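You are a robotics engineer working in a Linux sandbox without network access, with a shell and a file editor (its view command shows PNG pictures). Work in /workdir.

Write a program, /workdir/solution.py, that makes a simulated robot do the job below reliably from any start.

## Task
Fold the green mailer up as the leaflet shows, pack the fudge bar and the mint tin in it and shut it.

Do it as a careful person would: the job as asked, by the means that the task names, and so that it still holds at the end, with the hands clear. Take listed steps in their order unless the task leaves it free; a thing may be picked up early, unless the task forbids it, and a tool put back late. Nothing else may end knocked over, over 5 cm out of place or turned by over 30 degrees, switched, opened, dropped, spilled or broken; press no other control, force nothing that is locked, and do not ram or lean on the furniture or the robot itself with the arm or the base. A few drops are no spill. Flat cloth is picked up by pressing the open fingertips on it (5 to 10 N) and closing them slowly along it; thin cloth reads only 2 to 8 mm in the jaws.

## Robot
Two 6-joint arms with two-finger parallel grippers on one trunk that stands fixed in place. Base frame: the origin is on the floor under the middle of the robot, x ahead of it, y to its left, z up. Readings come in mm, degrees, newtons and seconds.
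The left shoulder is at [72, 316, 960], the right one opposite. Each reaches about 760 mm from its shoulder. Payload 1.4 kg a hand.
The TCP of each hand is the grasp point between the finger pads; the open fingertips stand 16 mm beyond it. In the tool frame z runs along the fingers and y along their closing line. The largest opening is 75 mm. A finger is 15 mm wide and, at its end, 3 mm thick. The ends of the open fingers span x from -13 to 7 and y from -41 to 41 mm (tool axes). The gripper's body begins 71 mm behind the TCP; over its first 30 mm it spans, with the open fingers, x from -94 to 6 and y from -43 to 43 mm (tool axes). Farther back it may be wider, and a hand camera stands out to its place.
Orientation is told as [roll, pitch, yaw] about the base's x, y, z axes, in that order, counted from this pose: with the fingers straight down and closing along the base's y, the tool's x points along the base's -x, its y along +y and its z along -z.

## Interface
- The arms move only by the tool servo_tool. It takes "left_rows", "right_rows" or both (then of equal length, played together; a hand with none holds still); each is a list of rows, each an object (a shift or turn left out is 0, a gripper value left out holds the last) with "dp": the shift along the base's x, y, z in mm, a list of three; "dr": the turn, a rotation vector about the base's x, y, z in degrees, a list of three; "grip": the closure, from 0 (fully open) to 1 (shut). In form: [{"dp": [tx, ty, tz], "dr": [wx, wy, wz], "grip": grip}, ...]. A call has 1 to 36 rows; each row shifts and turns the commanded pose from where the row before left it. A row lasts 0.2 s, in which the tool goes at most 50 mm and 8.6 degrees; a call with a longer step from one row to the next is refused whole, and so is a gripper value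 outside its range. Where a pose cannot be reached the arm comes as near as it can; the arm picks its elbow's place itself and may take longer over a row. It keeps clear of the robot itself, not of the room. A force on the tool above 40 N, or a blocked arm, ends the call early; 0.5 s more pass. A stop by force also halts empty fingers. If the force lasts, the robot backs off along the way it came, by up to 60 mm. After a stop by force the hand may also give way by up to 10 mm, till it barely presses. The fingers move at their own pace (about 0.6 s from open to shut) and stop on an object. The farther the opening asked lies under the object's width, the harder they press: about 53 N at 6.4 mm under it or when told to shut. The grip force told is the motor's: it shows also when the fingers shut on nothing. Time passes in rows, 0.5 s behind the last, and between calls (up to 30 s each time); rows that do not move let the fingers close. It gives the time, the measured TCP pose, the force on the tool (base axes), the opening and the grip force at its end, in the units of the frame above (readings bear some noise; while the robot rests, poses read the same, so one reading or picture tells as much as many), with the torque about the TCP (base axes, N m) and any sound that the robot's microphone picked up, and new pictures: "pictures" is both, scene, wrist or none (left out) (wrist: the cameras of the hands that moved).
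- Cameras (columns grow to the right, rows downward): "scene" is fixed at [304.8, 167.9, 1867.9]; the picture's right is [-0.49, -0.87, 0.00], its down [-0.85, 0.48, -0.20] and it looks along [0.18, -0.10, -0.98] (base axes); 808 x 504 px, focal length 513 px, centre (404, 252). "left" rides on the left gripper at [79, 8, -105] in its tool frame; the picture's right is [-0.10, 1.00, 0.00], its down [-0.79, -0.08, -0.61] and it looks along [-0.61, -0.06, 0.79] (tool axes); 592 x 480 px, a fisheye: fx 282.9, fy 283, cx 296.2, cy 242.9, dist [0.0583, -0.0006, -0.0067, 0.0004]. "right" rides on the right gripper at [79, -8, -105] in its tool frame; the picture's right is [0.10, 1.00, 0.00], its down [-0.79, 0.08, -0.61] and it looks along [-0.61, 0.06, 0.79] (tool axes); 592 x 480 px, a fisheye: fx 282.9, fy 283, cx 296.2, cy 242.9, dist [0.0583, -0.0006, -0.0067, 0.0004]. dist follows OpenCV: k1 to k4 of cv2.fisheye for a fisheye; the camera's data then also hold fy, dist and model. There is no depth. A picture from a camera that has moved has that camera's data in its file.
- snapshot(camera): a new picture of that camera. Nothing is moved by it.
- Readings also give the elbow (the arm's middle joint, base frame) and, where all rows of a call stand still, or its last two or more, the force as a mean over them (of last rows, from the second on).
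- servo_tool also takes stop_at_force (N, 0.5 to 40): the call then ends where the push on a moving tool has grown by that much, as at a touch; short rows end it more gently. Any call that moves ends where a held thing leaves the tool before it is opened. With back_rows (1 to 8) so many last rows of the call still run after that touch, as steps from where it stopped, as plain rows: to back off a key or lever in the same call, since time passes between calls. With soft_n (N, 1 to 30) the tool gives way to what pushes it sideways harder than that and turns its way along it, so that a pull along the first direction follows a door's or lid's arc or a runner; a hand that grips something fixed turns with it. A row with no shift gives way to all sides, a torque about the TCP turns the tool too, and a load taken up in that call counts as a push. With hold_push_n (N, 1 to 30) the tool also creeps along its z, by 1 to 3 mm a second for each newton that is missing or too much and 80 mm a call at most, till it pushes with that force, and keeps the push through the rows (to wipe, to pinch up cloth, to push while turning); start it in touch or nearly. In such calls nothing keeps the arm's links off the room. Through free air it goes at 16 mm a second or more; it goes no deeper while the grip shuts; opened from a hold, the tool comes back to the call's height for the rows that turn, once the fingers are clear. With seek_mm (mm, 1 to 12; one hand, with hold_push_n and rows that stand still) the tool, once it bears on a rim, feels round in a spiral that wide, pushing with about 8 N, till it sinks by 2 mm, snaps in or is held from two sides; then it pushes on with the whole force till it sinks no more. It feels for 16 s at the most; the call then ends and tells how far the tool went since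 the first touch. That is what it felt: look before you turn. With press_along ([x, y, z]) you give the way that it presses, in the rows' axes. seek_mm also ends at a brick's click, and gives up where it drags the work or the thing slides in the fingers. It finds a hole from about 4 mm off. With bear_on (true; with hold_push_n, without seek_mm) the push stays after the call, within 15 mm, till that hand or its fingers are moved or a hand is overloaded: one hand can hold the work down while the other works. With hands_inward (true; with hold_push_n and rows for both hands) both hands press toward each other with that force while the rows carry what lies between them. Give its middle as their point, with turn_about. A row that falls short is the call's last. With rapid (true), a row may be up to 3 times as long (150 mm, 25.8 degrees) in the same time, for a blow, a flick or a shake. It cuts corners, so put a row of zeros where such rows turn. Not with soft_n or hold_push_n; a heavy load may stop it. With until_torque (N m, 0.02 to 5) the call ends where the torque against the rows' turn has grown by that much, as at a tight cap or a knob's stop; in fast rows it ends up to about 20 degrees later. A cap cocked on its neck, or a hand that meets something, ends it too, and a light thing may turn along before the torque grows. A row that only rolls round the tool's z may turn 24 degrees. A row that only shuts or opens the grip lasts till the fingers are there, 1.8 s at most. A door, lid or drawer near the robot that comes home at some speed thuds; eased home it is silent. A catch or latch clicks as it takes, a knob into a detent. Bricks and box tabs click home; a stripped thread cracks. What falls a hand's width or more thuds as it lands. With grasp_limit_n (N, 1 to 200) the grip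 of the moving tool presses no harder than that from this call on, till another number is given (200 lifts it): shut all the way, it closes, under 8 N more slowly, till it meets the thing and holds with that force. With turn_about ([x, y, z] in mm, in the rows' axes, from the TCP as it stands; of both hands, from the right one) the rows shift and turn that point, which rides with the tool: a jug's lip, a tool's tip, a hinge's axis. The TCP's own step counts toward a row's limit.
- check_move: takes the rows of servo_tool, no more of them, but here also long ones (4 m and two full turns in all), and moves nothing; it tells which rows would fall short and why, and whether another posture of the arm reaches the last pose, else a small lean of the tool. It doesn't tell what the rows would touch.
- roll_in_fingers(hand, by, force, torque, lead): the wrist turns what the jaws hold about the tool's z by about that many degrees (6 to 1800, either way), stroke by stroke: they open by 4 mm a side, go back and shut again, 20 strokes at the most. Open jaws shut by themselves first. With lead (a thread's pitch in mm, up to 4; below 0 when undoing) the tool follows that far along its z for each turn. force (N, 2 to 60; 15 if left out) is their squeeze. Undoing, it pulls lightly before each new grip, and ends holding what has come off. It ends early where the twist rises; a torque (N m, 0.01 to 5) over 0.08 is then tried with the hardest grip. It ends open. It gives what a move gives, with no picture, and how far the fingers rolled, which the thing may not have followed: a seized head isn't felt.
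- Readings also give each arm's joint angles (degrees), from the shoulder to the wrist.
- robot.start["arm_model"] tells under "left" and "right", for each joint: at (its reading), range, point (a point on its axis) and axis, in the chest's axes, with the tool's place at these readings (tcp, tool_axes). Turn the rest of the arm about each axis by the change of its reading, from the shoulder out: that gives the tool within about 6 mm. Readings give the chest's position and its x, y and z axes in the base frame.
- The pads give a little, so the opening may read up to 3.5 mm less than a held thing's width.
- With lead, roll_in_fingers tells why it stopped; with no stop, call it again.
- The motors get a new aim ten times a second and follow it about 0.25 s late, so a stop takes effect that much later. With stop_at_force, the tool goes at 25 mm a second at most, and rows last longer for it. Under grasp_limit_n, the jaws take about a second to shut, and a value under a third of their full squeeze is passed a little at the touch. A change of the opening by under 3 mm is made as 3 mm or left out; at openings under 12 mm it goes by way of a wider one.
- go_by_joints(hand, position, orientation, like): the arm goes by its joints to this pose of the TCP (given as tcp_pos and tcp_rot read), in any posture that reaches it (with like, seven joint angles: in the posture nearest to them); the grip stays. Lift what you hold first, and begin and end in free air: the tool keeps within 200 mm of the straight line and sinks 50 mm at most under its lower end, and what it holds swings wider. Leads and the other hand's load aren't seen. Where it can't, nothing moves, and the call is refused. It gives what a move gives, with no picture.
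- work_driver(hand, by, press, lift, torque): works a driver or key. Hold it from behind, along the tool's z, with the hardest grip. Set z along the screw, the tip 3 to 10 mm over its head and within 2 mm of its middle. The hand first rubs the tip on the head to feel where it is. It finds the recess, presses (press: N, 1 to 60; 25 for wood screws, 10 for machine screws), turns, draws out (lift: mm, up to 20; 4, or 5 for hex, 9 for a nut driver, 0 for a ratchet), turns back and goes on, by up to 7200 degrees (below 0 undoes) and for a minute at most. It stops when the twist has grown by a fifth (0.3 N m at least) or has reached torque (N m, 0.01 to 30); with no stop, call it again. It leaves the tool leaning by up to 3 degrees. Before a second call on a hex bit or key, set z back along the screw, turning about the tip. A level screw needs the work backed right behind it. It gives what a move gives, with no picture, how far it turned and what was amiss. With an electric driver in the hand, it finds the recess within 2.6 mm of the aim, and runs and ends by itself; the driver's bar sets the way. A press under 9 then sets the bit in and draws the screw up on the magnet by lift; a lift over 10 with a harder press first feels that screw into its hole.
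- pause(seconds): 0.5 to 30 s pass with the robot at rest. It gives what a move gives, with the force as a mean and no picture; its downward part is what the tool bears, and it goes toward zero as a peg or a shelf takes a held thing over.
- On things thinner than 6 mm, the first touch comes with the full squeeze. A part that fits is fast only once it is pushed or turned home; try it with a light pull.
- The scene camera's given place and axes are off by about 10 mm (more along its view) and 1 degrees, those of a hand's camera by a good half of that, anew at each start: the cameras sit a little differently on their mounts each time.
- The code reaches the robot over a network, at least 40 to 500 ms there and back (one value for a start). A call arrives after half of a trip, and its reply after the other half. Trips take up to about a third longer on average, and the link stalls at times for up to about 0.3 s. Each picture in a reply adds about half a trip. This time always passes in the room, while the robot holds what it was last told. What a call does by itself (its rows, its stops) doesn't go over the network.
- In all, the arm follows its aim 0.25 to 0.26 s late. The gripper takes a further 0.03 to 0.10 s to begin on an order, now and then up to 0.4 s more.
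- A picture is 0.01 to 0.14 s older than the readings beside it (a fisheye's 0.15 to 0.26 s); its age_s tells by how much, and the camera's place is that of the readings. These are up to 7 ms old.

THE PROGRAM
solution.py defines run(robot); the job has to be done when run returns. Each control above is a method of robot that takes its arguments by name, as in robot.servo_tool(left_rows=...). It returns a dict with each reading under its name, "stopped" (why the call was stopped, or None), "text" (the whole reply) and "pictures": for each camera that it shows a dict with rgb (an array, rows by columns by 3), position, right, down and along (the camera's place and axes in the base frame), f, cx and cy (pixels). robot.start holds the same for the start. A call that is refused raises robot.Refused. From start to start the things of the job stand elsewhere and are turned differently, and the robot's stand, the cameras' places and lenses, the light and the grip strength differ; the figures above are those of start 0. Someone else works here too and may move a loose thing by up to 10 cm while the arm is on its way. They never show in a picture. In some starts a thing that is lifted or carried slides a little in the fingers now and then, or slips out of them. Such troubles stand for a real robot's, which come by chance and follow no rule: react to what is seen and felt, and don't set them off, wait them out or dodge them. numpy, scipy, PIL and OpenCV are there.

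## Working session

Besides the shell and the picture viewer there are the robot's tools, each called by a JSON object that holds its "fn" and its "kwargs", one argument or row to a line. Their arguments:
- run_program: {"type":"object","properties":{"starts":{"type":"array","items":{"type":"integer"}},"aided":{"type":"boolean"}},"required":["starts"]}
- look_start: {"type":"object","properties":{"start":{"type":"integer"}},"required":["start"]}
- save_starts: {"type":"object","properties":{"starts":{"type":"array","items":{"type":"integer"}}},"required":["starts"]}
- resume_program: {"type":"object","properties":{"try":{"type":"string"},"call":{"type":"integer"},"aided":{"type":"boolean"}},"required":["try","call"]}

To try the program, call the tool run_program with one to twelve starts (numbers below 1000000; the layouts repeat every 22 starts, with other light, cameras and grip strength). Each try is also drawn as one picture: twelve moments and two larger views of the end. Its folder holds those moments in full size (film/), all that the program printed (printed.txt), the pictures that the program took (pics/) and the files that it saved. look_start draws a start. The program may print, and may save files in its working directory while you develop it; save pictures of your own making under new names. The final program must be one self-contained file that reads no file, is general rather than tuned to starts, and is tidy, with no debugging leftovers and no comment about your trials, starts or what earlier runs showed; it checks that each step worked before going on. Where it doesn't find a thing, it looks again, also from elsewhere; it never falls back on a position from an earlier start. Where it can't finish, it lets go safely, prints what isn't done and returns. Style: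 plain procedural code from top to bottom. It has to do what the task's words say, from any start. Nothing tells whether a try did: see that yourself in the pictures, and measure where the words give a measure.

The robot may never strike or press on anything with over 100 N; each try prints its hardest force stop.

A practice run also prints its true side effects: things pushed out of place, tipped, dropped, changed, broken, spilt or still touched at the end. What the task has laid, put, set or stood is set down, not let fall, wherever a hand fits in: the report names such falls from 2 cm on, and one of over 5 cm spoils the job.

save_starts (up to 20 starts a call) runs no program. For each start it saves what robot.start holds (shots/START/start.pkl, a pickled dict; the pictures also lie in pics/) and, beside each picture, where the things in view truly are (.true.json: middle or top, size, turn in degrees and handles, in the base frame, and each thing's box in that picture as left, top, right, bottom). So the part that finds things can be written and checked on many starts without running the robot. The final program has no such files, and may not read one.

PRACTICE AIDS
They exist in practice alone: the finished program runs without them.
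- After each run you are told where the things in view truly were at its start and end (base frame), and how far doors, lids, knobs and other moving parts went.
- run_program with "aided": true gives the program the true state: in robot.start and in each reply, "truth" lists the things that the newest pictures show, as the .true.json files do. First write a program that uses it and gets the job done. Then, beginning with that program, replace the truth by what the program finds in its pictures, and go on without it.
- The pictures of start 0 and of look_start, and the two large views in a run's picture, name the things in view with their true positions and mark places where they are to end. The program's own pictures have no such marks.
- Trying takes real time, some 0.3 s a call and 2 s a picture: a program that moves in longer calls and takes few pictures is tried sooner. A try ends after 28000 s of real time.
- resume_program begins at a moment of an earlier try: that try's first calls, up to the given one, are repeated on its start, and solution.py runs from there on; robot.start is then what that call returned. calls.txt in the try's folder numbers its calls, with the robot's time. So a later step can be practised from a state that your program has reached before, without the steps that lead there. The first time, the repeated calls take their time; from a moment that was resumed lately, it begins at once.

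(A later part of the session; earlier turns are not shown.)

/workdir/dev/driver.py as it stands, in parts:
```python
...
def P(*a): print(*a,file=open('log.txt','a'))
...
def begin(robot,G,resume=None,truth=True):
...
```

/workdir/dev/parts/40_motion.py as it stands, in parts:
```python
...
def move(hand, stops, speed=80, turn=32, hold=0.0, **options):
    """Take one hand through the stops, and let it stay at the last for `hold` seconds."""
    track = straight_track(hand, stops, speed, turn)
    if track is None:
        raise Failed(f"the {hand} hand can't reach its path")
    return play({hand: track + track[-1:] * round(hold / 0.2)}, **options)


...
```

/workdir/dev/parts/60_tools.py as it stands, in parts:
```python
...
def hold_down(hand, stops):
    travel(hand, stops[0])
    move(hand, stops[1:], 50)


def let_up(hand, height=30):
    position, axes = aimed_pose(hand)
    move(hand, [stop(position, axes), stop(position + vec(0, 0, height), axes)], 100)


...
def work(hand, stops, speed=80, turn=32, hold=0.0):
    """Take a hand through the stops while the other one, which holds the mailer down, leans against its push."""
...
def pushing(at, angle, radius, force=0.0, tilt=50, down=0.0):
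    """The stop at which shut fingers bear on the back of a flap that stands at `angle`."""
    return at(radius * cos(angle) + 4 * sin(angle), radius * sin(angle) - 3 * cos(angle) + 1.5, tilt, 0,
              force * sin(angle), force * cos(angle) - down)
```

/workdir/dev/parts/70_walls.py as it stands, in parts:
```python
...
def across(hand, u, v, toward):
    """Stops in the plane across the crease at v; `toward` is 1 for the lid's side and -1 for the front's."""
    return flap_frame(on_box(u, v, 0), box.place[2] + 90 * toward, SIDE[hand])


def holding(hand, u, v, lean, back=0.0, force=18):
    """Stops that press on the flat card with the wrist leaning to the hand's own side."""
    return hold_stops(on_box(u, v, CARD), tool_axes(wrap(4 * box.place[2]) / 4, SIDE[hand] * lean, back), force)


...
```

```bash
cd /workdir
cat > solution.py <<'E'
import sys; sys.path.insert(0,'/workdir/dev')
from driver import *
def run(robot):
    M=begin(robot,globals(),'029_start4/under')
    h,o='left','right'; u=25
    at=across(h,-18,-FLOOR_V,-1)
    work(h,[at(WALL-15,5,50,0)]+[pushing(at,a,50,6) for a in(25,45,65,85,105)],100)
    for f,dn in((10,2),(12,12),(14,22),(16,30)):
        work(h,[pushing(at,122,50,6),pushing(at,145,50,f,45,dn)],80,hold=4.4)
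        work(h,[pushing(at,a,50) for a in(120,95,70)],100)
    let_up(o,20); move(h,[at(70,70,45,0)]); P('band')
    # push back from inside with the holder, then forward again
    move(h,[at(WALL+25,40,50,0)])
    hold_down(o,holding(o,u,12,20))
    for back in (60,35):
        move(h,[at(40,80,30,0),at(-20,80,30,0),at(-20,50,30,0)]+[at(50*cos(a)-6*sin(a),50*sin(a)+6*cos(a),10,0,-3*sin(a),-3*cos(a)) for a in range(90,back-1,-15)],100,hold=1)
        move(h,[at(0,75,10,0),at(70,75,40,0)],100)
        move(h,[at(80,12,50,0),pushing(at,30,45)]+[pushing(at,a,45,4) for a in(60,80,97)],100,hold=.4)
        move(h,[pushing(at,60,45)],100)
E
```

```text
(no output)
```

{"fn": "resume_program", "kwargs": {
  "try": "029_start4",
  "call": 73,
  "aided": true
}}

```text
start 4: the program ran to its end; ended at 257 s after 22 calls; force stops 0; side effects: favour is still touched; picture: runs/036_start4/film.png
truly, at the start (base frame, mm): green mailer middle [424.0, 114.0, 741.0], turned 94.0 degrees; fudge bar middle [496.0, 361.0, 749.0], turned 72.0 degrees; green mailer inside top [420.0, 114.0, 743.0], turned 94.0 degrees; mint tin middle [425.0, -365.0, 749.0], turned 31.0 degrees; chocolate mousse middle [300.0, -650.0, 769.0], turned -90.0 degrees; green mailer right inner wall middle [409.0, 308.0, 741.0], turned to 0.0 degrees (shut 90.0, open 0.0); green mailer right wall top middle [412.0, 274.0, 741.0], turned to 0.0 degrees (shut 90.0, open 0.0); green mailer right back ear middle [329.0, 223.0, 741.0], turned to 0.0 degrees (shut 90.0, open 0.0); green mailer right lid wing middle [241.0, 207.0, 741.0], turned to 0.0 degrees (shut 90.0, open 0.0); pistachio mousse middle [300.0, -725.0, 769.0], turned -90.0 degrees; green mailer right outer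 wall middle [414.0, 239.0, 741.0], turned to 0.0 degrees (shut 90.0, open 0.0); green mailer right front ear middle [502.0, 235.0, 741.0], turned to -0.0 degrees (shut 90.0, open 0.0); raspberry mousse middle [300.0, -800.0, 769.0], turned -90.0 degrees; red napkin middle [491.0, -750.0, 762.0], its own corners [[414.0, -772.0, 745.0], [484.0, -844.0, 741.0], [566.0, -836.0, 772.0], [409.0, -635.0, 744.0]], 18% lying open; green mailer lid middle [250.0, 102.0, 741.0], turned to -0.0 degrees (shut 90.0, open 0.0)
truly, at the end (base frame, mm): green mailer middle [411.0, 57.0, 741.0], turned 167.0 degrees; fudge bar middle [496.0, 361.0, 749.0], turned 72.0 degrees; green mailer inside top [410.0, 53.0, 743.0], turned 167.0 degrees; mint tin middle [425.0, -365.0, 749.0], turned 31.0 degrees; green mailer front wall middle [423.0, 109.0, 773.0], turned to 96.3 degrees (shut 90.0, open 0.0); green mailer back wall middle [391.0, -29.0, 746.0], turned to 7.3 degrees (shut 90.0, open 0.0); green mailer right outer wall middle [289.0, 86.0, 742.0], turned to 0.0 degrees (shut 90.0, open 0.0); green mailer right back ear middle [279.0, -1.0, 745.0], turned to 0.0 degrees (shut 90.0, open 0.0); green mailer right front ear middle [320.0, 149.0, 773.0], turned to -39.6 degrees (shut 90.0, open 0.0); green mailer left front ear middle [533.0, 99.0, 773.0], turned to -38.9 degrees (shut 90.0, open 0.0); green mailer right wall top middle [255.0, 94.0, 742.0], turned to -0.0 degrees (shut 90.0, open 0.0); green mailer lid middle [371.0, -112.0, 756.0], turned to -0.4 degrees (shut 90.0, open 0.0); green mailer left outer wall middle [532.0, 29.0, 742.0], turned to 0.0 degrees (shut 90.0, open 0.0); green mailer left back ear middle [503.0, -53.0, 745.0], turned to 0.0 degrees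 (shut 90.0, open 0.0); green mailer right inner wall middle [222.0, 101.0, 741.0], turned to 0.0 degrees (shut 90.0, open 0.0); green mailer right lid wing middle [269.0, -88.0, 756.0], turned to 0.1 degrees (shut 90.0, open 0.0)
truly, parts that move: green mailer right inner wall turns from 90 (shut) to 0 (open) degrees: 0 at the start, 0 to 0 on the way, 0 at the end; green mailer right wall top turns from 90 (shut) to 0 (open) degrees: 0 at the start, 0 to 0 on the way, -0 at the end; green mailer right back ear turns from 90 (shut) to 0 (open) degrees: 0 at the start, 0 to 0 on the way, 0 at the end; green mailer right lid wing turns from 90 (shut) to 0 (open) degrees: 0 at the start, 0 to 0.1 on the way, 0.1 at the end; green mailer right outer wall turns from 90 (shut) to 0 (open) degrees: 0 at the start, 0 to 0.7 on the way, 0 at the end; green mailer right front ear turns from 90 (shut) to 0 (open) degrees: -0 at the start, -78.2 to -0 on the way, -39.6 at the end; green mailer lid turns from 90 (shut) to 0 (open) degrees: -0 at the start, -0.4 to 0.3 on the way, -0.4 at the end; green mailer front wall turns from 90 (shut) to 0 (open) degrees: 13.7 at the start, 13.7 to 161 on the way, 96.3 at the end
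```

```bash
cd /workdir; R=runs/$(ls runs | tail -1); cat $R/log.txt | cut -c1-200
```

```text
74 run:7 l @-15,-51,41 e3,-4,-10 F-3,-5,-0 w0 r @19,21,1 e-6,5,-4 F-1,3,14 w0 box410,52,167 B=7 F=91 
75 run:9 l @-16,-25,27 e2,-7,-6 F-2,-6,7 w0 r @20,21,1 e-5,5,-4 F-1,4,16 w0 rfe=-6 F=138 lfe=-6 
76 run:10 l @-18,-78,47 e-0,-0,-0 F2,1,-0 w0 r @20,21,1 e-5,5,-4 F-1,2,17 w0 rfe=-1 F=80 lfe=-1 
77 run:9 l @-13,-19,24 e5,-1,-9 F-2,-5,14 w0 r @20,21,2 e-5,5,-4 F0,5,16 w0 rfe=-26 F=146 lfe=-26 
78 run:10 l @-18,-77,48 e-0,0,1 F3,1,0 w0 r @20,21,1 e-5,5,-4 F-2,3,16 w0 rfe=-11 F=86 lfe=-11 
79 run:9 l @-7,-19,13 e11,-1,-20 F-4,-5,20 w0 r @20,21,1 e-5,5,-4 F-2,5,16 w0 rfe=-75 F=160 lfe=-75 
80 run:10 l @-19,-77,47 e-1,0,-0 F3,0,1 w0 r @19,21,1 e-5,5,-4 F-2,3,15 w0 rfe=-40 F=94 lfe=-40 
81 run:9 l @-2,-22,7 e16,-4,-25 F-4,-7,29 w0 r @20,21,1 e-5,5,-4 F-1,5,16 w0 rfe=-78 F=161 lfe=-78 
82 run:10 l @-19,-76,48 e-1,1,1 F1,0,-0 w0 r @19,21,1 e-6,5,-4 F-1,3,17 w0 rfe=-44 F=96 lfe=-44 
83 run:11 r @27,17,23 e2,1,-2 F-6,-3,-2 w0 box409,53,167/z8,t7 
84 run:11 l @-17,-124,67 e1,3,-3 F5,2,-0 w0 
band
85 run:13 l @-18,-143,40 e-0,2,0 F1,1,2 w0 
86 run:14 r @26,13,26 e1,1,-3 F1,2,-1 w0 
87 run:14 r @27,16,0 e2,4,-4 F-1,0,17 w0 box409,53,167 
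88 run:16 l @-23,-55,55 e-5,21,8 F-1,5,5 w0 F=82 
89 run:17 l @-18,-126,75 e-0,1,0 F4,1,1 w0 
90 run:18 l @-15,-46,47 e3,9,1 F-5,-1,-1 w0 box409,54,167 F=99 
91 run:19 l @-18,-80,41 e-0,3,2 F-3,-1,-2 w0 F=96 
92 run:16 l @-25,-59,54 e-7,28,15 F-2,6,6 w0 box411,57,167/z1,t0 rfe=-40 F=81 lfe=-39 
93 run:17 l @-18,-125,76 e0,1,1 F6,2,1 w0 box411,57,167 
94 run:18 l @-16,-47,48 e2,8,2 F-2,-1,0 w0 F=103 
95 run:19 l @-19,-81,41 e-1,2,2 F-1,-0,-1 w0 F=96 
```

```bash
cd /workdir; ls dev dev/parts runs; wc -l dev/parts/*.py
```

```text
dev:
__pycache__
driver.py
dry.py
guard.pkl
guard2.pkl
guardfit.py
kin.py
lib0.py
mont.py
parts
shape.py
sim.py
vis.py

dev/parts:
10_head.py
20_mailer.py
30_arms.py
40_motion.py
50_vision.py
55_calib.py
57_table.py
60_tools.py
65_slide.py
70_walls.py
72_ears.py

runs:
002_start10
003_start10
004_start10
005_start19
006_start19
007_start12
008_start12
009_start19
010_start0
011_start0
012_start0
013_start19
014_start19
015_start10
015_start12
015_start19
016_start19
017_start12
018_start10
019_start10
019_start12
020_start14
020_start3
020_start4
021_start4
022_start4
023_start4
024_start4
025_start4
026_start4
027_start4
028_start4
029_start4
030_start4
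031_start4
032_start4
033_start4
034_start4
035_start4
036_start4
   86 dev/parts/10_head.py
   73 dev/parts/20_mailer.py
  130 dev/parts/30_arms.py
  162 dev/parts/40_motion.py
  183 dev/parts/50_vision.py
  127 dev/parts/55_calib.py
   27 dev/parts/57_table.py
   96 dev/parts/60_tools.py
   81 dev/parts/65_slide.py
   83 dev/parts/70_walls.py
   55 dev/parts/72_ears.py
 1103 total
```

```bash
cd /workdir; cat dev/parts/10_head.py dev/parts/20_mailer.py dev/parts/30_arms.py dev/parts/40_motion.py
```

```text
"""Fold the green mailer, pack the fudge bar and the mint tin in it, and shut it.

Lengths are in mm, angles in degrees.  The work frame is the robot's base frame with z = 0 on the table.
The mailer's frame lies in the middle of its floor: u to the right, v toward the lid, z up.
A hand's pose is (position of the point between its fingertips, tool axes).
"""
from types import SimpleNamespace

import cv2
import numpy as np
from scipy.ndimage import map_coordinates
from scipy.optimize import least_squares
from scipy.sparse.csgraph import dijkstra

TABLE_HEIGHT = 740.0
HANDS = ("left", "right")
SIDE = {"left": -1, "right": 1}
OTHER = {"left": "right", "right": "left"}
JOINTS = [0, 1, 3, 4, 5, 6]
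TIP = 16.0
OPEN = 75.0
STIFFNESS = np.array([80.0, 80.0, 80.0, 40.0, 15.0, 15.0])

rig = SimpleNamespace()
box = SimpleNamespace()


class Failed(Exception):
    """A step did not work."""


# ---------------------------------------------------------------- geometry

def vec(*values):
    return np.array(values, float)


def sin(angle):
    return np.sin(np.radians(angle))


def cos(angle):
    return np.cos(np.radians(angle))


def unit(v):
    return np.asarray(v, float) / np.linalg.norm(v)


def wrap(angle):
    return (angle + 180) % 360 - 180


def rotation(rotvec):
    return cv2.Rodrigues(np.radians(np.asarray(rotvec, float)))[0]


def rotvec(matrix):
    return np.degrees(cv2.Rodrigues(matrix)[0].ravel())


def yawed(angle):
    return rotation([0, 0, angle])


def squared_up(matrix):
    u, _, v = np.linalg.svd(matrix)
    return u @ v


def tool_axes(heading, lean=0.0, back=0.0):
    """Fingers down, with the hand's bulge toward `heading`.  The wrist then leans away from the bulge by `back`,
    and to the right of it by `lean`."""
    return yawed(heading) @ rotation([lean, 0, 0]) @ rotation([0, -back, 0]) @ np.diag([-1.0, 1.0, -1.0])


def along_outline(corners, step):
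    """Points along a closed polygon, and the direction of its edge at each."""
    points, directions = [], []
    for a, b in zip(corners, np.roll(corners, -1, axis=0)):
        count = int(np.ceil(np.linalg.norm(b - a) / step))
        points += [a + (b - a) * (i + 0.5) / count for i in range(count)]
        directions += [unit(b - a)] * count
    return np.array(points), np.array(directions)


# ---------------------------------------------------------------- the mailer's pattern

CARD = 3.0
FLOOR_U, FLOOR_V = 93.2, 56.5
EAR_U, WING_U = 90.0, 81.5
LID_V, TUCK_V = 119.5, 229.4
FRONT_EDGE, TUCK_EDGE, SIDE_EDGE = 119.7, 287.3, 225.0
WALL = 63.0


def make_panels():
    """name: parent, a point of its crease, the crease's axis, and its outline in the flat blank."""
    def panel(parent, pivot, axis, outline):
        outline = np.c_[np.array(outline, float), np.full(len(outline), CARD / 2)]
        rim, direction = along_outline(outline, 7.0)
        grid = np.mgrid[-228:229:12, -114:290:12].reshape(2, -1).T.astype(float)
        flat = outline[:, :2].astype(np.float32)
        face = [(*p, CARD / 2) for p in grid if cv2.pointPolygonTest(flat, tuple(p), True) > 2]
        return SimpleNamespace(parent=parent, pivot=vec(*pivot, CARD / 2), axis=vec(*axis, 0), outline=outline,
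                               rim=rim, direction=direction, face=np.array(face).reshape(-1, 3))

    def both_halves(half):
        return half + [(-u, v) for u, v in reversed(half)]

    panels = {
        "floor": panel(None, (0, 0), (1, 0), both_halves([(94.5, -57.8), (94.5, 57.8)])),
        "front": panel("floor", (0, -FLOOR_V), (-1, 0), both_halves([(91.3, -FRONT_EDGE), (91.3, -FLOOR_V)])),
        "back": panel("floor", (0, FLOOR_V), (1, 0), both_halves([(91.3, FLOOR_V), (91.3, 120.7)])),
        "lid": panel("back", (0, LID_V), (1, 0), both_halves([(83.5, LID_V), (83.5, 230.8)])),
        "tuck": panel("lid", (0, TUCK_V), (1, 0), both_halves(
            [(78.5, TUCK_V), (78.5, 266), (76.9, 274), (72.3, 281), (65.5, 285.6), (57.5, TUCK_EDGE)])),
    }
    ear = [(EAR_U, 60.5), (139, 60.5), (143.6, 65), (143.6, 103.5), (120, 116.4), (EAR_U, 116.4)]
    wing = [(WING_U, 123), (93, 125), (100, 128.5), (108, 134.5), (117.5, 144.5), (137, 169.6), (137, 204.6),
            (WING_U, 222.4)]
    for side in HANDS:
        s = SIDE[side]
        for name, parent, crease, outline in (
                ("front ear", "front", EAR_U, [(u, -v) for u, v in ear]),
                ("back ear", "back", EAR_U, ear),
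                ("wing", "lid", WING_U, wing),
                ("outer", "floor", FLOOR_U, [(FLOOR_U, -57.8), (157.8, -57.8), (157.8, 57.8), (FLOOR_U, 57.8)]),
                ("top", side + " outer", 156.3, [(156.3, -55), (164.5, -55), (164.5, 55), (156.3, 55)]),
                ("inner", side + " top", 163.2, [(163.2, -52.6), (SIDE_EDGE, -52.6), (SIDE_EDGE, 52.6), (163.2, 52.6)])):
            panels[f"{side} {name}"] = panel(parent, (s * crease, 0), (0, -s), [(s * u, v) for u, v in outline])
    return panels


PANELS = make_panels()


def panel_frames(place, folds):
    """For each panel, the (R, t) that takes its points in the flat blank to the work frame."""
    frames = {}
    for name, panel in PANELS.items():
        if panel.parent is None:
            frames[name] = yawed(place[2]), vec(place[0], place[1], 0)
        else:
            axes, origin = frames[panel.parent]
            turn = rotation(panel.axis * folds[name])
            frames[name] = axes @ turn, origin + axes @ (panel.pivot - turn @ panel.pivot)
    return frames


def mailer_points(place, folds, part="face"):
    frames = panel_frames(place, folds)
    return np.vstack([getattr(PANELS[name], part) @ axes.T + origin for name, (axes, origin) in frames.items()])


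def on_box(u, v, z):
    return vec(box.place[0], box.place[1], 0) + yawed(box.place[2]) @ vec(u, v, z)


# ---------------------------------------------------------------- the arms

def load_arm(hand):
    """The arm's model, with balls round its links (centre, link, radius, radius against the trunk, finger side)."""
    start = rig.robot.start
    model = start["arm_model"][hand]
    chest = vec(*start["chest position"]) - vec(0, 0, TABLE_HEIGHT)
    arm = SimpleNamespace(zero=np.array(model["at"])[JOINTS], limits=np.array(model["range"])[JOINTS],
                          points=np.array(model["point"])[JOINTS] + chest,
                          axes=np.array([unit(model["axis"][j]) for j in JOINTS]),
                          tool=squared_up(np.array(model["tool_axes"]).T),
                          offsets=np.zeros(6), shift=np.zeros(3), tip_shift=np.zeros(3))
    tcp = chest + model["tcp"]
    arm.tip = tcp + TIP * arm.tool[:, 2]
    arm.aim = arm.zero.copy()
    arm.opening = start[hand + "_width"]
    arm.force = np.zeros(3)
    arm.posture = arm.zero.copy()

    camera_y = -8 * SIDE[hand]
    in_tool = [((x, s * y, z), radius, radius + 6, s) for s in (-1, 1) for x, y, z, radius in (
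        (0, 2, 8, 9), (-5, 3, -4, 11), (-3, 4, -16, 11), (-22, 4, -16, 11), (-2, 7, -32, 14), (-22, 7, -32, 14),
        (-42, 7, -32, 14), (-3, 10, -50, 16), (-25, 10, -50, 16), (-50, 10, -50, 16), (-85, 10, -50, 16))]
    in_tool += [((x, y, -75), 18, 30, 0) for x in (-85, -58, -30, -3) for y in (-35, 0, 35)]
    in_tool += [((-44, 0, z), 32, 42, 0) for z in (-100, -120, -140)] + [((-44, 0, -167), 36, 45, 0)]
    in_tool += [((-88, y, -100), 16, 25, 0) for y in (-15, 15)] + [((87, camera_y, -116), 20, 28, 0)]
    in_tool += [((x, camera_y * (x + 10) / 80, -118), 13, 18, 0) for x in range(-10, 71, 16)]
    balls = [(tcp + arm.tool @ centre, 5, *rest) for centre, *rest in in_tool]
    wrist = tcp + arm.tool @ vec(-44, 0, -167)
    _, shoulder, elbow, joint4, joint5, _ = arm.points
    forearm = unit(joint4 - elbow)
    above = np.cross(arm.axes[3], forearm)
    balls += [(wrist + (joint5 - wrist) * s, 3, 42, 48, 0) for s in (0.9, 1.6)]
    balls += [(joint4 + arm.axes[3] * s, 2, 48, 56, 0) for s in (-10, 10)]
    balls += [(p, 2, 42, 45, 0) for p in np.linspace(elbow + 58 * above * np.sign(above[2]) + 45 * forearm, joint4, 8)]
    balls += [(p, 1, 42, 0, 0) for p in np.linspace(shoulder, elbow, 8)]
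    arm.centres, arm.links, arm.radii, arm.trunk_radii, arm.fingers = (np.array(column) for column in zip(*balls))
    return arm


def link_frames(arm, joints):
    axes, origin, frames = np.eye(3), np.zeros(3), []
    for axis, point, angle in zip(arm.axes, arm.points, joints - arm.zero):
        turn = rotation(axis * angle)
        axes, origin = axes @ turn, origin + axes @ (point - turn @ point)
        frames.append((axes, origin))
    return frames


def model_pose(arm, joints):
    """Where the robot believes its hand to be at these joint readings."""
    axes, origin = link_frames(arm, joints)[-1]
    return axes @ arm.tip + origin, axes @ arm.tool


def true_pose(arm, joints):
    position, axes = model_pose(arm, joints + arm.offsets)
    return position + arm.shift + axes @ arm.tip_shift, axes


def tip_jacobian(arm, joints):
    frames = link_frames(arm, joints)
    tip = frames[-1][0] @ arm.tip + frames[-1][1]
    axes = np.array([f[0] @ axis for f, axis in zip(frames, arm.axes)])
    points = np.array([f[0] @ point + f[1] for f, point in zip(frames, arm.points)])
    return tip, frames[-1][0] @ arm.tool, np.r_[np.cross(axes, tip - points).T, 150 * axes.T]


def solve_joints(arm, pose, seed):
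    """The joint readings near `seed` at which the hand truly stands at `pose`, or None."""
    joints, target = seed + arm.offsets, pose[0] - arm.shift - pose[1] @ arm.tip_shift
    for _ in range(25):
        tip, axes, jacobian = tip_jacobian(arm, joints)
        error = np.r_[target - tip, 150 * np.radians(rotvec(pose[1] @ axes.T))]
        if np.abs(error).max() < 0.05:
            joints = joints - arm.offsets
            return joints if joint_margin(arm, joints) > 1 else None
        step = np.degrees(np.linalg.solve(jacobian.T @ jacobian + 20 * np.eye(6), jacobian.T @ error))
        joints = joints + step * min(1, 20 / np.abs(step).max())
    return None


def leaning_in(arm, joints, force):
    """The command at which the soft joints push with `force` on something that stops them at `joints`."""
    return joints + np.degrees(tip_jacobian(arm, joints)[2][:3].T @ force / 1000 / STIFFNESS)


def joint_margin(arm, joints):
    return np.minimum(joints - arm.limits[:, 0], arm.limits[:, 1] - joints).min()


def posture(hand, pose):
    """The elbow-up joint readings for a pose, or None."""
    arm = rig.arms[hand]
    reach = pose[0] - arm.points[0]
    azimuth = np.degrees(np.arctan2(reach[1], reach[0]))
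    roll = wrap(azimuth - np.degrees(np.arctan2(-pose[1][1, 0], -pose[1][0, 0])))
    return solve_joints(arm, pose, vec(azimuth, 35, 80, 55, 90, np.clip(roll, -110, 110)))


def arm_balls(hand, joints, opening):
    arm = rig.arms[hand]
    frames = link_frames(arm, joints)
    centres = arm.centres + np.outer(arm.fingers * opening / 2, arm.tool[:, 1])
    axes, origins = np.array([f[0] for f in frames]), np.array([f[1] for f in frames])
    return np.einsum("nij,nj->ni", axes[arm.links], centres) + origins[arm.links]


def least_distance(a, radii_a, b, radii_b):
    squares = (a * a).sum(1)[:, None] + (b * b).sum(1) - 2 * a @ b.T
    return (np.sqrt(np.maximum(squares, 0)) - radii_a[:, None] - radii_b).min(initial=1000)


def self_clearance(hand, joints, opening, other_joints=None):
    """How far the arm keeps from the trunk's plate and from the other arm."""
    arm, other = rig.arms[hand], rig.arms[OTHER[hand]]
    balls = arm_balls(hand, joints, opening)
    outside = np.maximum(0, np.maximum(vec(-200, -500, 65) - balls, balls - vec(152, 500, 108)))
    others = arm_balls(OTHER[hand], other.aim if other_joints is None else other_joints, other.opening)
    return min((np.linalg.norm(outside, axis=1) - arm.trunk_radii).min(),
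               least_distance(balls, arm.radii, others, other.radii))


def room_clearance(hand, joints, opening, obstacles):
    """How far the arm keeps from the table and from the given points."""
    arm = rig.arms[hand]
    balls = arm_balls(hand, joints + arm.offsets, opening) + arm.shift
    return min((balls[:, 2] - arm.radii).min(), least_distance(balls, arm.radii, obstacles, 0))


# ---------------------------------------------------------------- moving

def joints_now(hand):
    return np.array(rig.reply[hand + "_joint angles"])[JOINTS]


def pose_now(hand):
    return true_pose(rig.arms[hand], joints_now(hand))


def aimed_pose(hand):
    return true_pose(rig.arms[hand], rig.arms[hand].posture)


def width_now(hand):
    return rig.reply[hand + "_width"]


def stop(position, axes, opening=None, force=(0, 0, 0)):
    """A waypoint: the hand's pose, its opening, and the force that it puts on what it touches there."""
    return position, axes, opening, np.array(force, float)


def play(tracks, **options):
    """Send each hand's track, a list of (posture, opening, force), one row for each entry."""
    count = max(len(track) for track in tracks.values())
    heard = ""
    for first in range(0, count, 36):
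        rows = {}
        for hand, track in tracks.items():
            arm = rig.arms[hand]
            rows[hand + "_rows"] = []
            for i in range(first, min(count, first + 36)):
                arm.posture, opening, arm.force = track[min(i, len(track) - 1)]
                aim = leaning_in(arm, arm.posture, arm.force)
                (p0, r0), (p1, r1) = model_pose(arm, arm.aim), model_pose(arm, aim)
                row = {"dp": (p1 - p0 - TIP * (r1[:, 2] - r0[:, 2])).tolist(), "dr": rotvec(r1 @ r0.T).tolist()}
                if opening != arm.opening:
                    row["grip"] = float(1 - opening / OPEN)
                rows[hand + "_rows"].append(row)
                arm.aim, arm.opening = aim, opening
        rig.reply = rig.robot.servo_tool(**rows, **options)
        heard += rig.reply["text"]
        if rig.reply["stopped"] or "out of reach" in rig.reply["text"]:
            for hand in tracks:
                arm = rig.arms[hand]
                arm.aim = arm.posture = joints_now(hand)
                arm.force = np.zeros(3)
            raise Failed("a move was cut short: %s" % (rig.reply["stopped"] or "out of reach"))
    return heard


def straight_track(hand, stops, speed=80, turn=32, start=None):
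    """The track through the stops in straight lines; None if it is out of reach."""
    arm = rig.arms[hand]
    joints, opening, force = start or (arm.posture, arm.opening, arm.force)
    (position, axes), track = true_pose(arm, joints), []
    for target, target_axes, target_opening, target_force in stops:
        target_opening = opening if target_opening is None else target_opening
        shift, swing = target - position, rotvec(target_axes @ axes.T)
        steps = int(np.ceil(max(np.linalg.norm(shift) / (0.2 * speed), np.linalg.norm(swing) / (0.2 * turn),
                                np.linalg.norm(target_force - force) / (0.05 * speed), 0.5)))
        for share in np.arange(1, steps + 1) / steps:
            joints = solve_joints(arm, (position + share * shift, rotation(share * swing) @ axes), joints)
            if joints is None:
                return None
            track.append((joints, round(opening + share * (target_opening - opening), 1),
                          force + share * (target_force - force)))
        position, axes, opening, force = target, target_axes, target_opening, target_force
    return track


def move(hand, stops, speed=80, turn=32, hold=0.0, **options):
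    """Take one hand through the stops, and let it stay at the last for `hold` seconds."""
    track = straight_track(hand, stops, speed, turn)
    if track is None:
        raise Failed(f"the {hand} hand can't reach its path")
    return play({hand: track + track[-1:] * round(hold / 0.2)}, **options)


def set_opening(hand, opening, hold=0.6, **options):
    arm = rig.arms[hand]
    return play({hand: [(arm.posture, opening, arm.force)] * max(1, round(hold / 0.2))}, **options)


def joint_track(hand, postures, opening):
    """The track that goes by the joints from each of the postures to the next."""
    arm, track = rig.arms[hand], []
    for a, b in zip(postures, postures[1:]):
        poses = [model_pose(arm, joints) for joints in np.linspace(a, b, 9)]
        rows = max(max(np.linalg.norm(p1 - p0) / 42, np.linalg.norm(rotvec(r1 @ r0.T)) / 8)
                   for (p0, r0), (p1, r1) in zip(poses, poses[1:]))
        track += [(joints, opening, np.zeros(3)) for joints in np.linspace(a, b, int(8 * rows) + 2)[1:]]
    return track


def obstacle_points():
    points = [mailer_points(box.place, box.folds), mailer_points(box.place, box.folds, "rim"), rig.fixtures]
    points += [item_points(name, place) for name, place in rig.items.items()]
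    points = np.vstack(points)
    return points[points[:, 2] > 5]


def route(hand, goal, opening):
    """A track to the posture `goal` that keeps clear of everything, or None."""
    arm, obstacles = rig.arms[hand], obstacle_points()
    widths = {opening, arm.opening}

    def clearance(joints):
        return min(min(room_clearance(hand, joints, w, obstacles), self_clearance(hand, joints, w) + 8) for w in widths)

    def is_clear(a, b):
        ends = [(nodes[i], room) for i, room in enumerate(room_at_ends) if i in (a, b)]
        return all(clearance(joints) >= min([14] + [room - 1 + 0.3 * np.abs(joints - end).max() for end, room in ends])
                   for joints in np.linspace(nodes[a], nodes[b], int(np.abs(nodes[a] - nodes[b]).max() / 2.5) + 4)[1:-1])

    nodes, aside = [arm.posture, goal], vec(0, -SIDE[hand], 0)
    room_at_ends = [clearance(joints) for joints in nodes]
    for end in nodes[:2]:
        position, axes = true_pose(arm, end)
        places = [position - d * axes[:, 2] for d in (40, 100)] + [position + vec(0, 0, d) for d in (50, 120)]
        places += [vec(*position[:2], z) + d * aside + vec(x, 0, 0)
                   for z in (position[2] + 40, 200, 275) for d in (0, 110, 220) for x in (0, -80)]
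        nodes += [solve_joints(arm, (place, axes), end) for place in places]
        nodes += [posture(hand, (place, tool_axes(0, 0, back))) for place in places[4:] for back in (0, 30) if place[2] > 190]
    nodes = np.array(nodes[:2] + [joints for joints in nodes[2:] if joints is not None and clearance(joints) > 14])
    costs, checked = np.linalg.norm((nodes[:, None] - nodes) * vec(1, 1, 1, 0.7, 0.7, 0.4), axis=2) + 4, set()
    for _ in range(400):
        before = dijkstra(costs, indices=0, return_predecessors=True)[1]
        if before[1] < 0:
            break
        way = [1]
        while way[0] != 0:
            way.insert(0, before[way[0]])
        for a, b in zip(way, way[1:]):
            if (a, b) not in checked and not is_clear(a, b):
                costs[a, b] = costs[b, a] = 0
                break
            checked.add((a, b))
        else:
            return joint_track(hand, list(nodes[way]), opening)
    return None


def travel(hand, place, hold=0.2, **options):
    """Go through free air to a stop."""
    goal = posture(hand, place)
    track = None if goal is None else route(hand, goal, rig.arms[hand].opening if place[2] is None else place[2])
    if track is None:
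        raise Failed(f"the {hand} hand finds no way to its place")
    play({hand: track + track[-1:] * round(hold / 0.2)}, **options)


def rest_pose(hand):
    return stop(vec(290, -330 * SIDE[hand], 190), tool_axes(0))


def rest(hand):
    if np.linalg.norm(aimed_pose(hand)[0] - rest_pose(hand)[0]) > 1:
        travel(hand, rest_pose(hand), hold=0)
```

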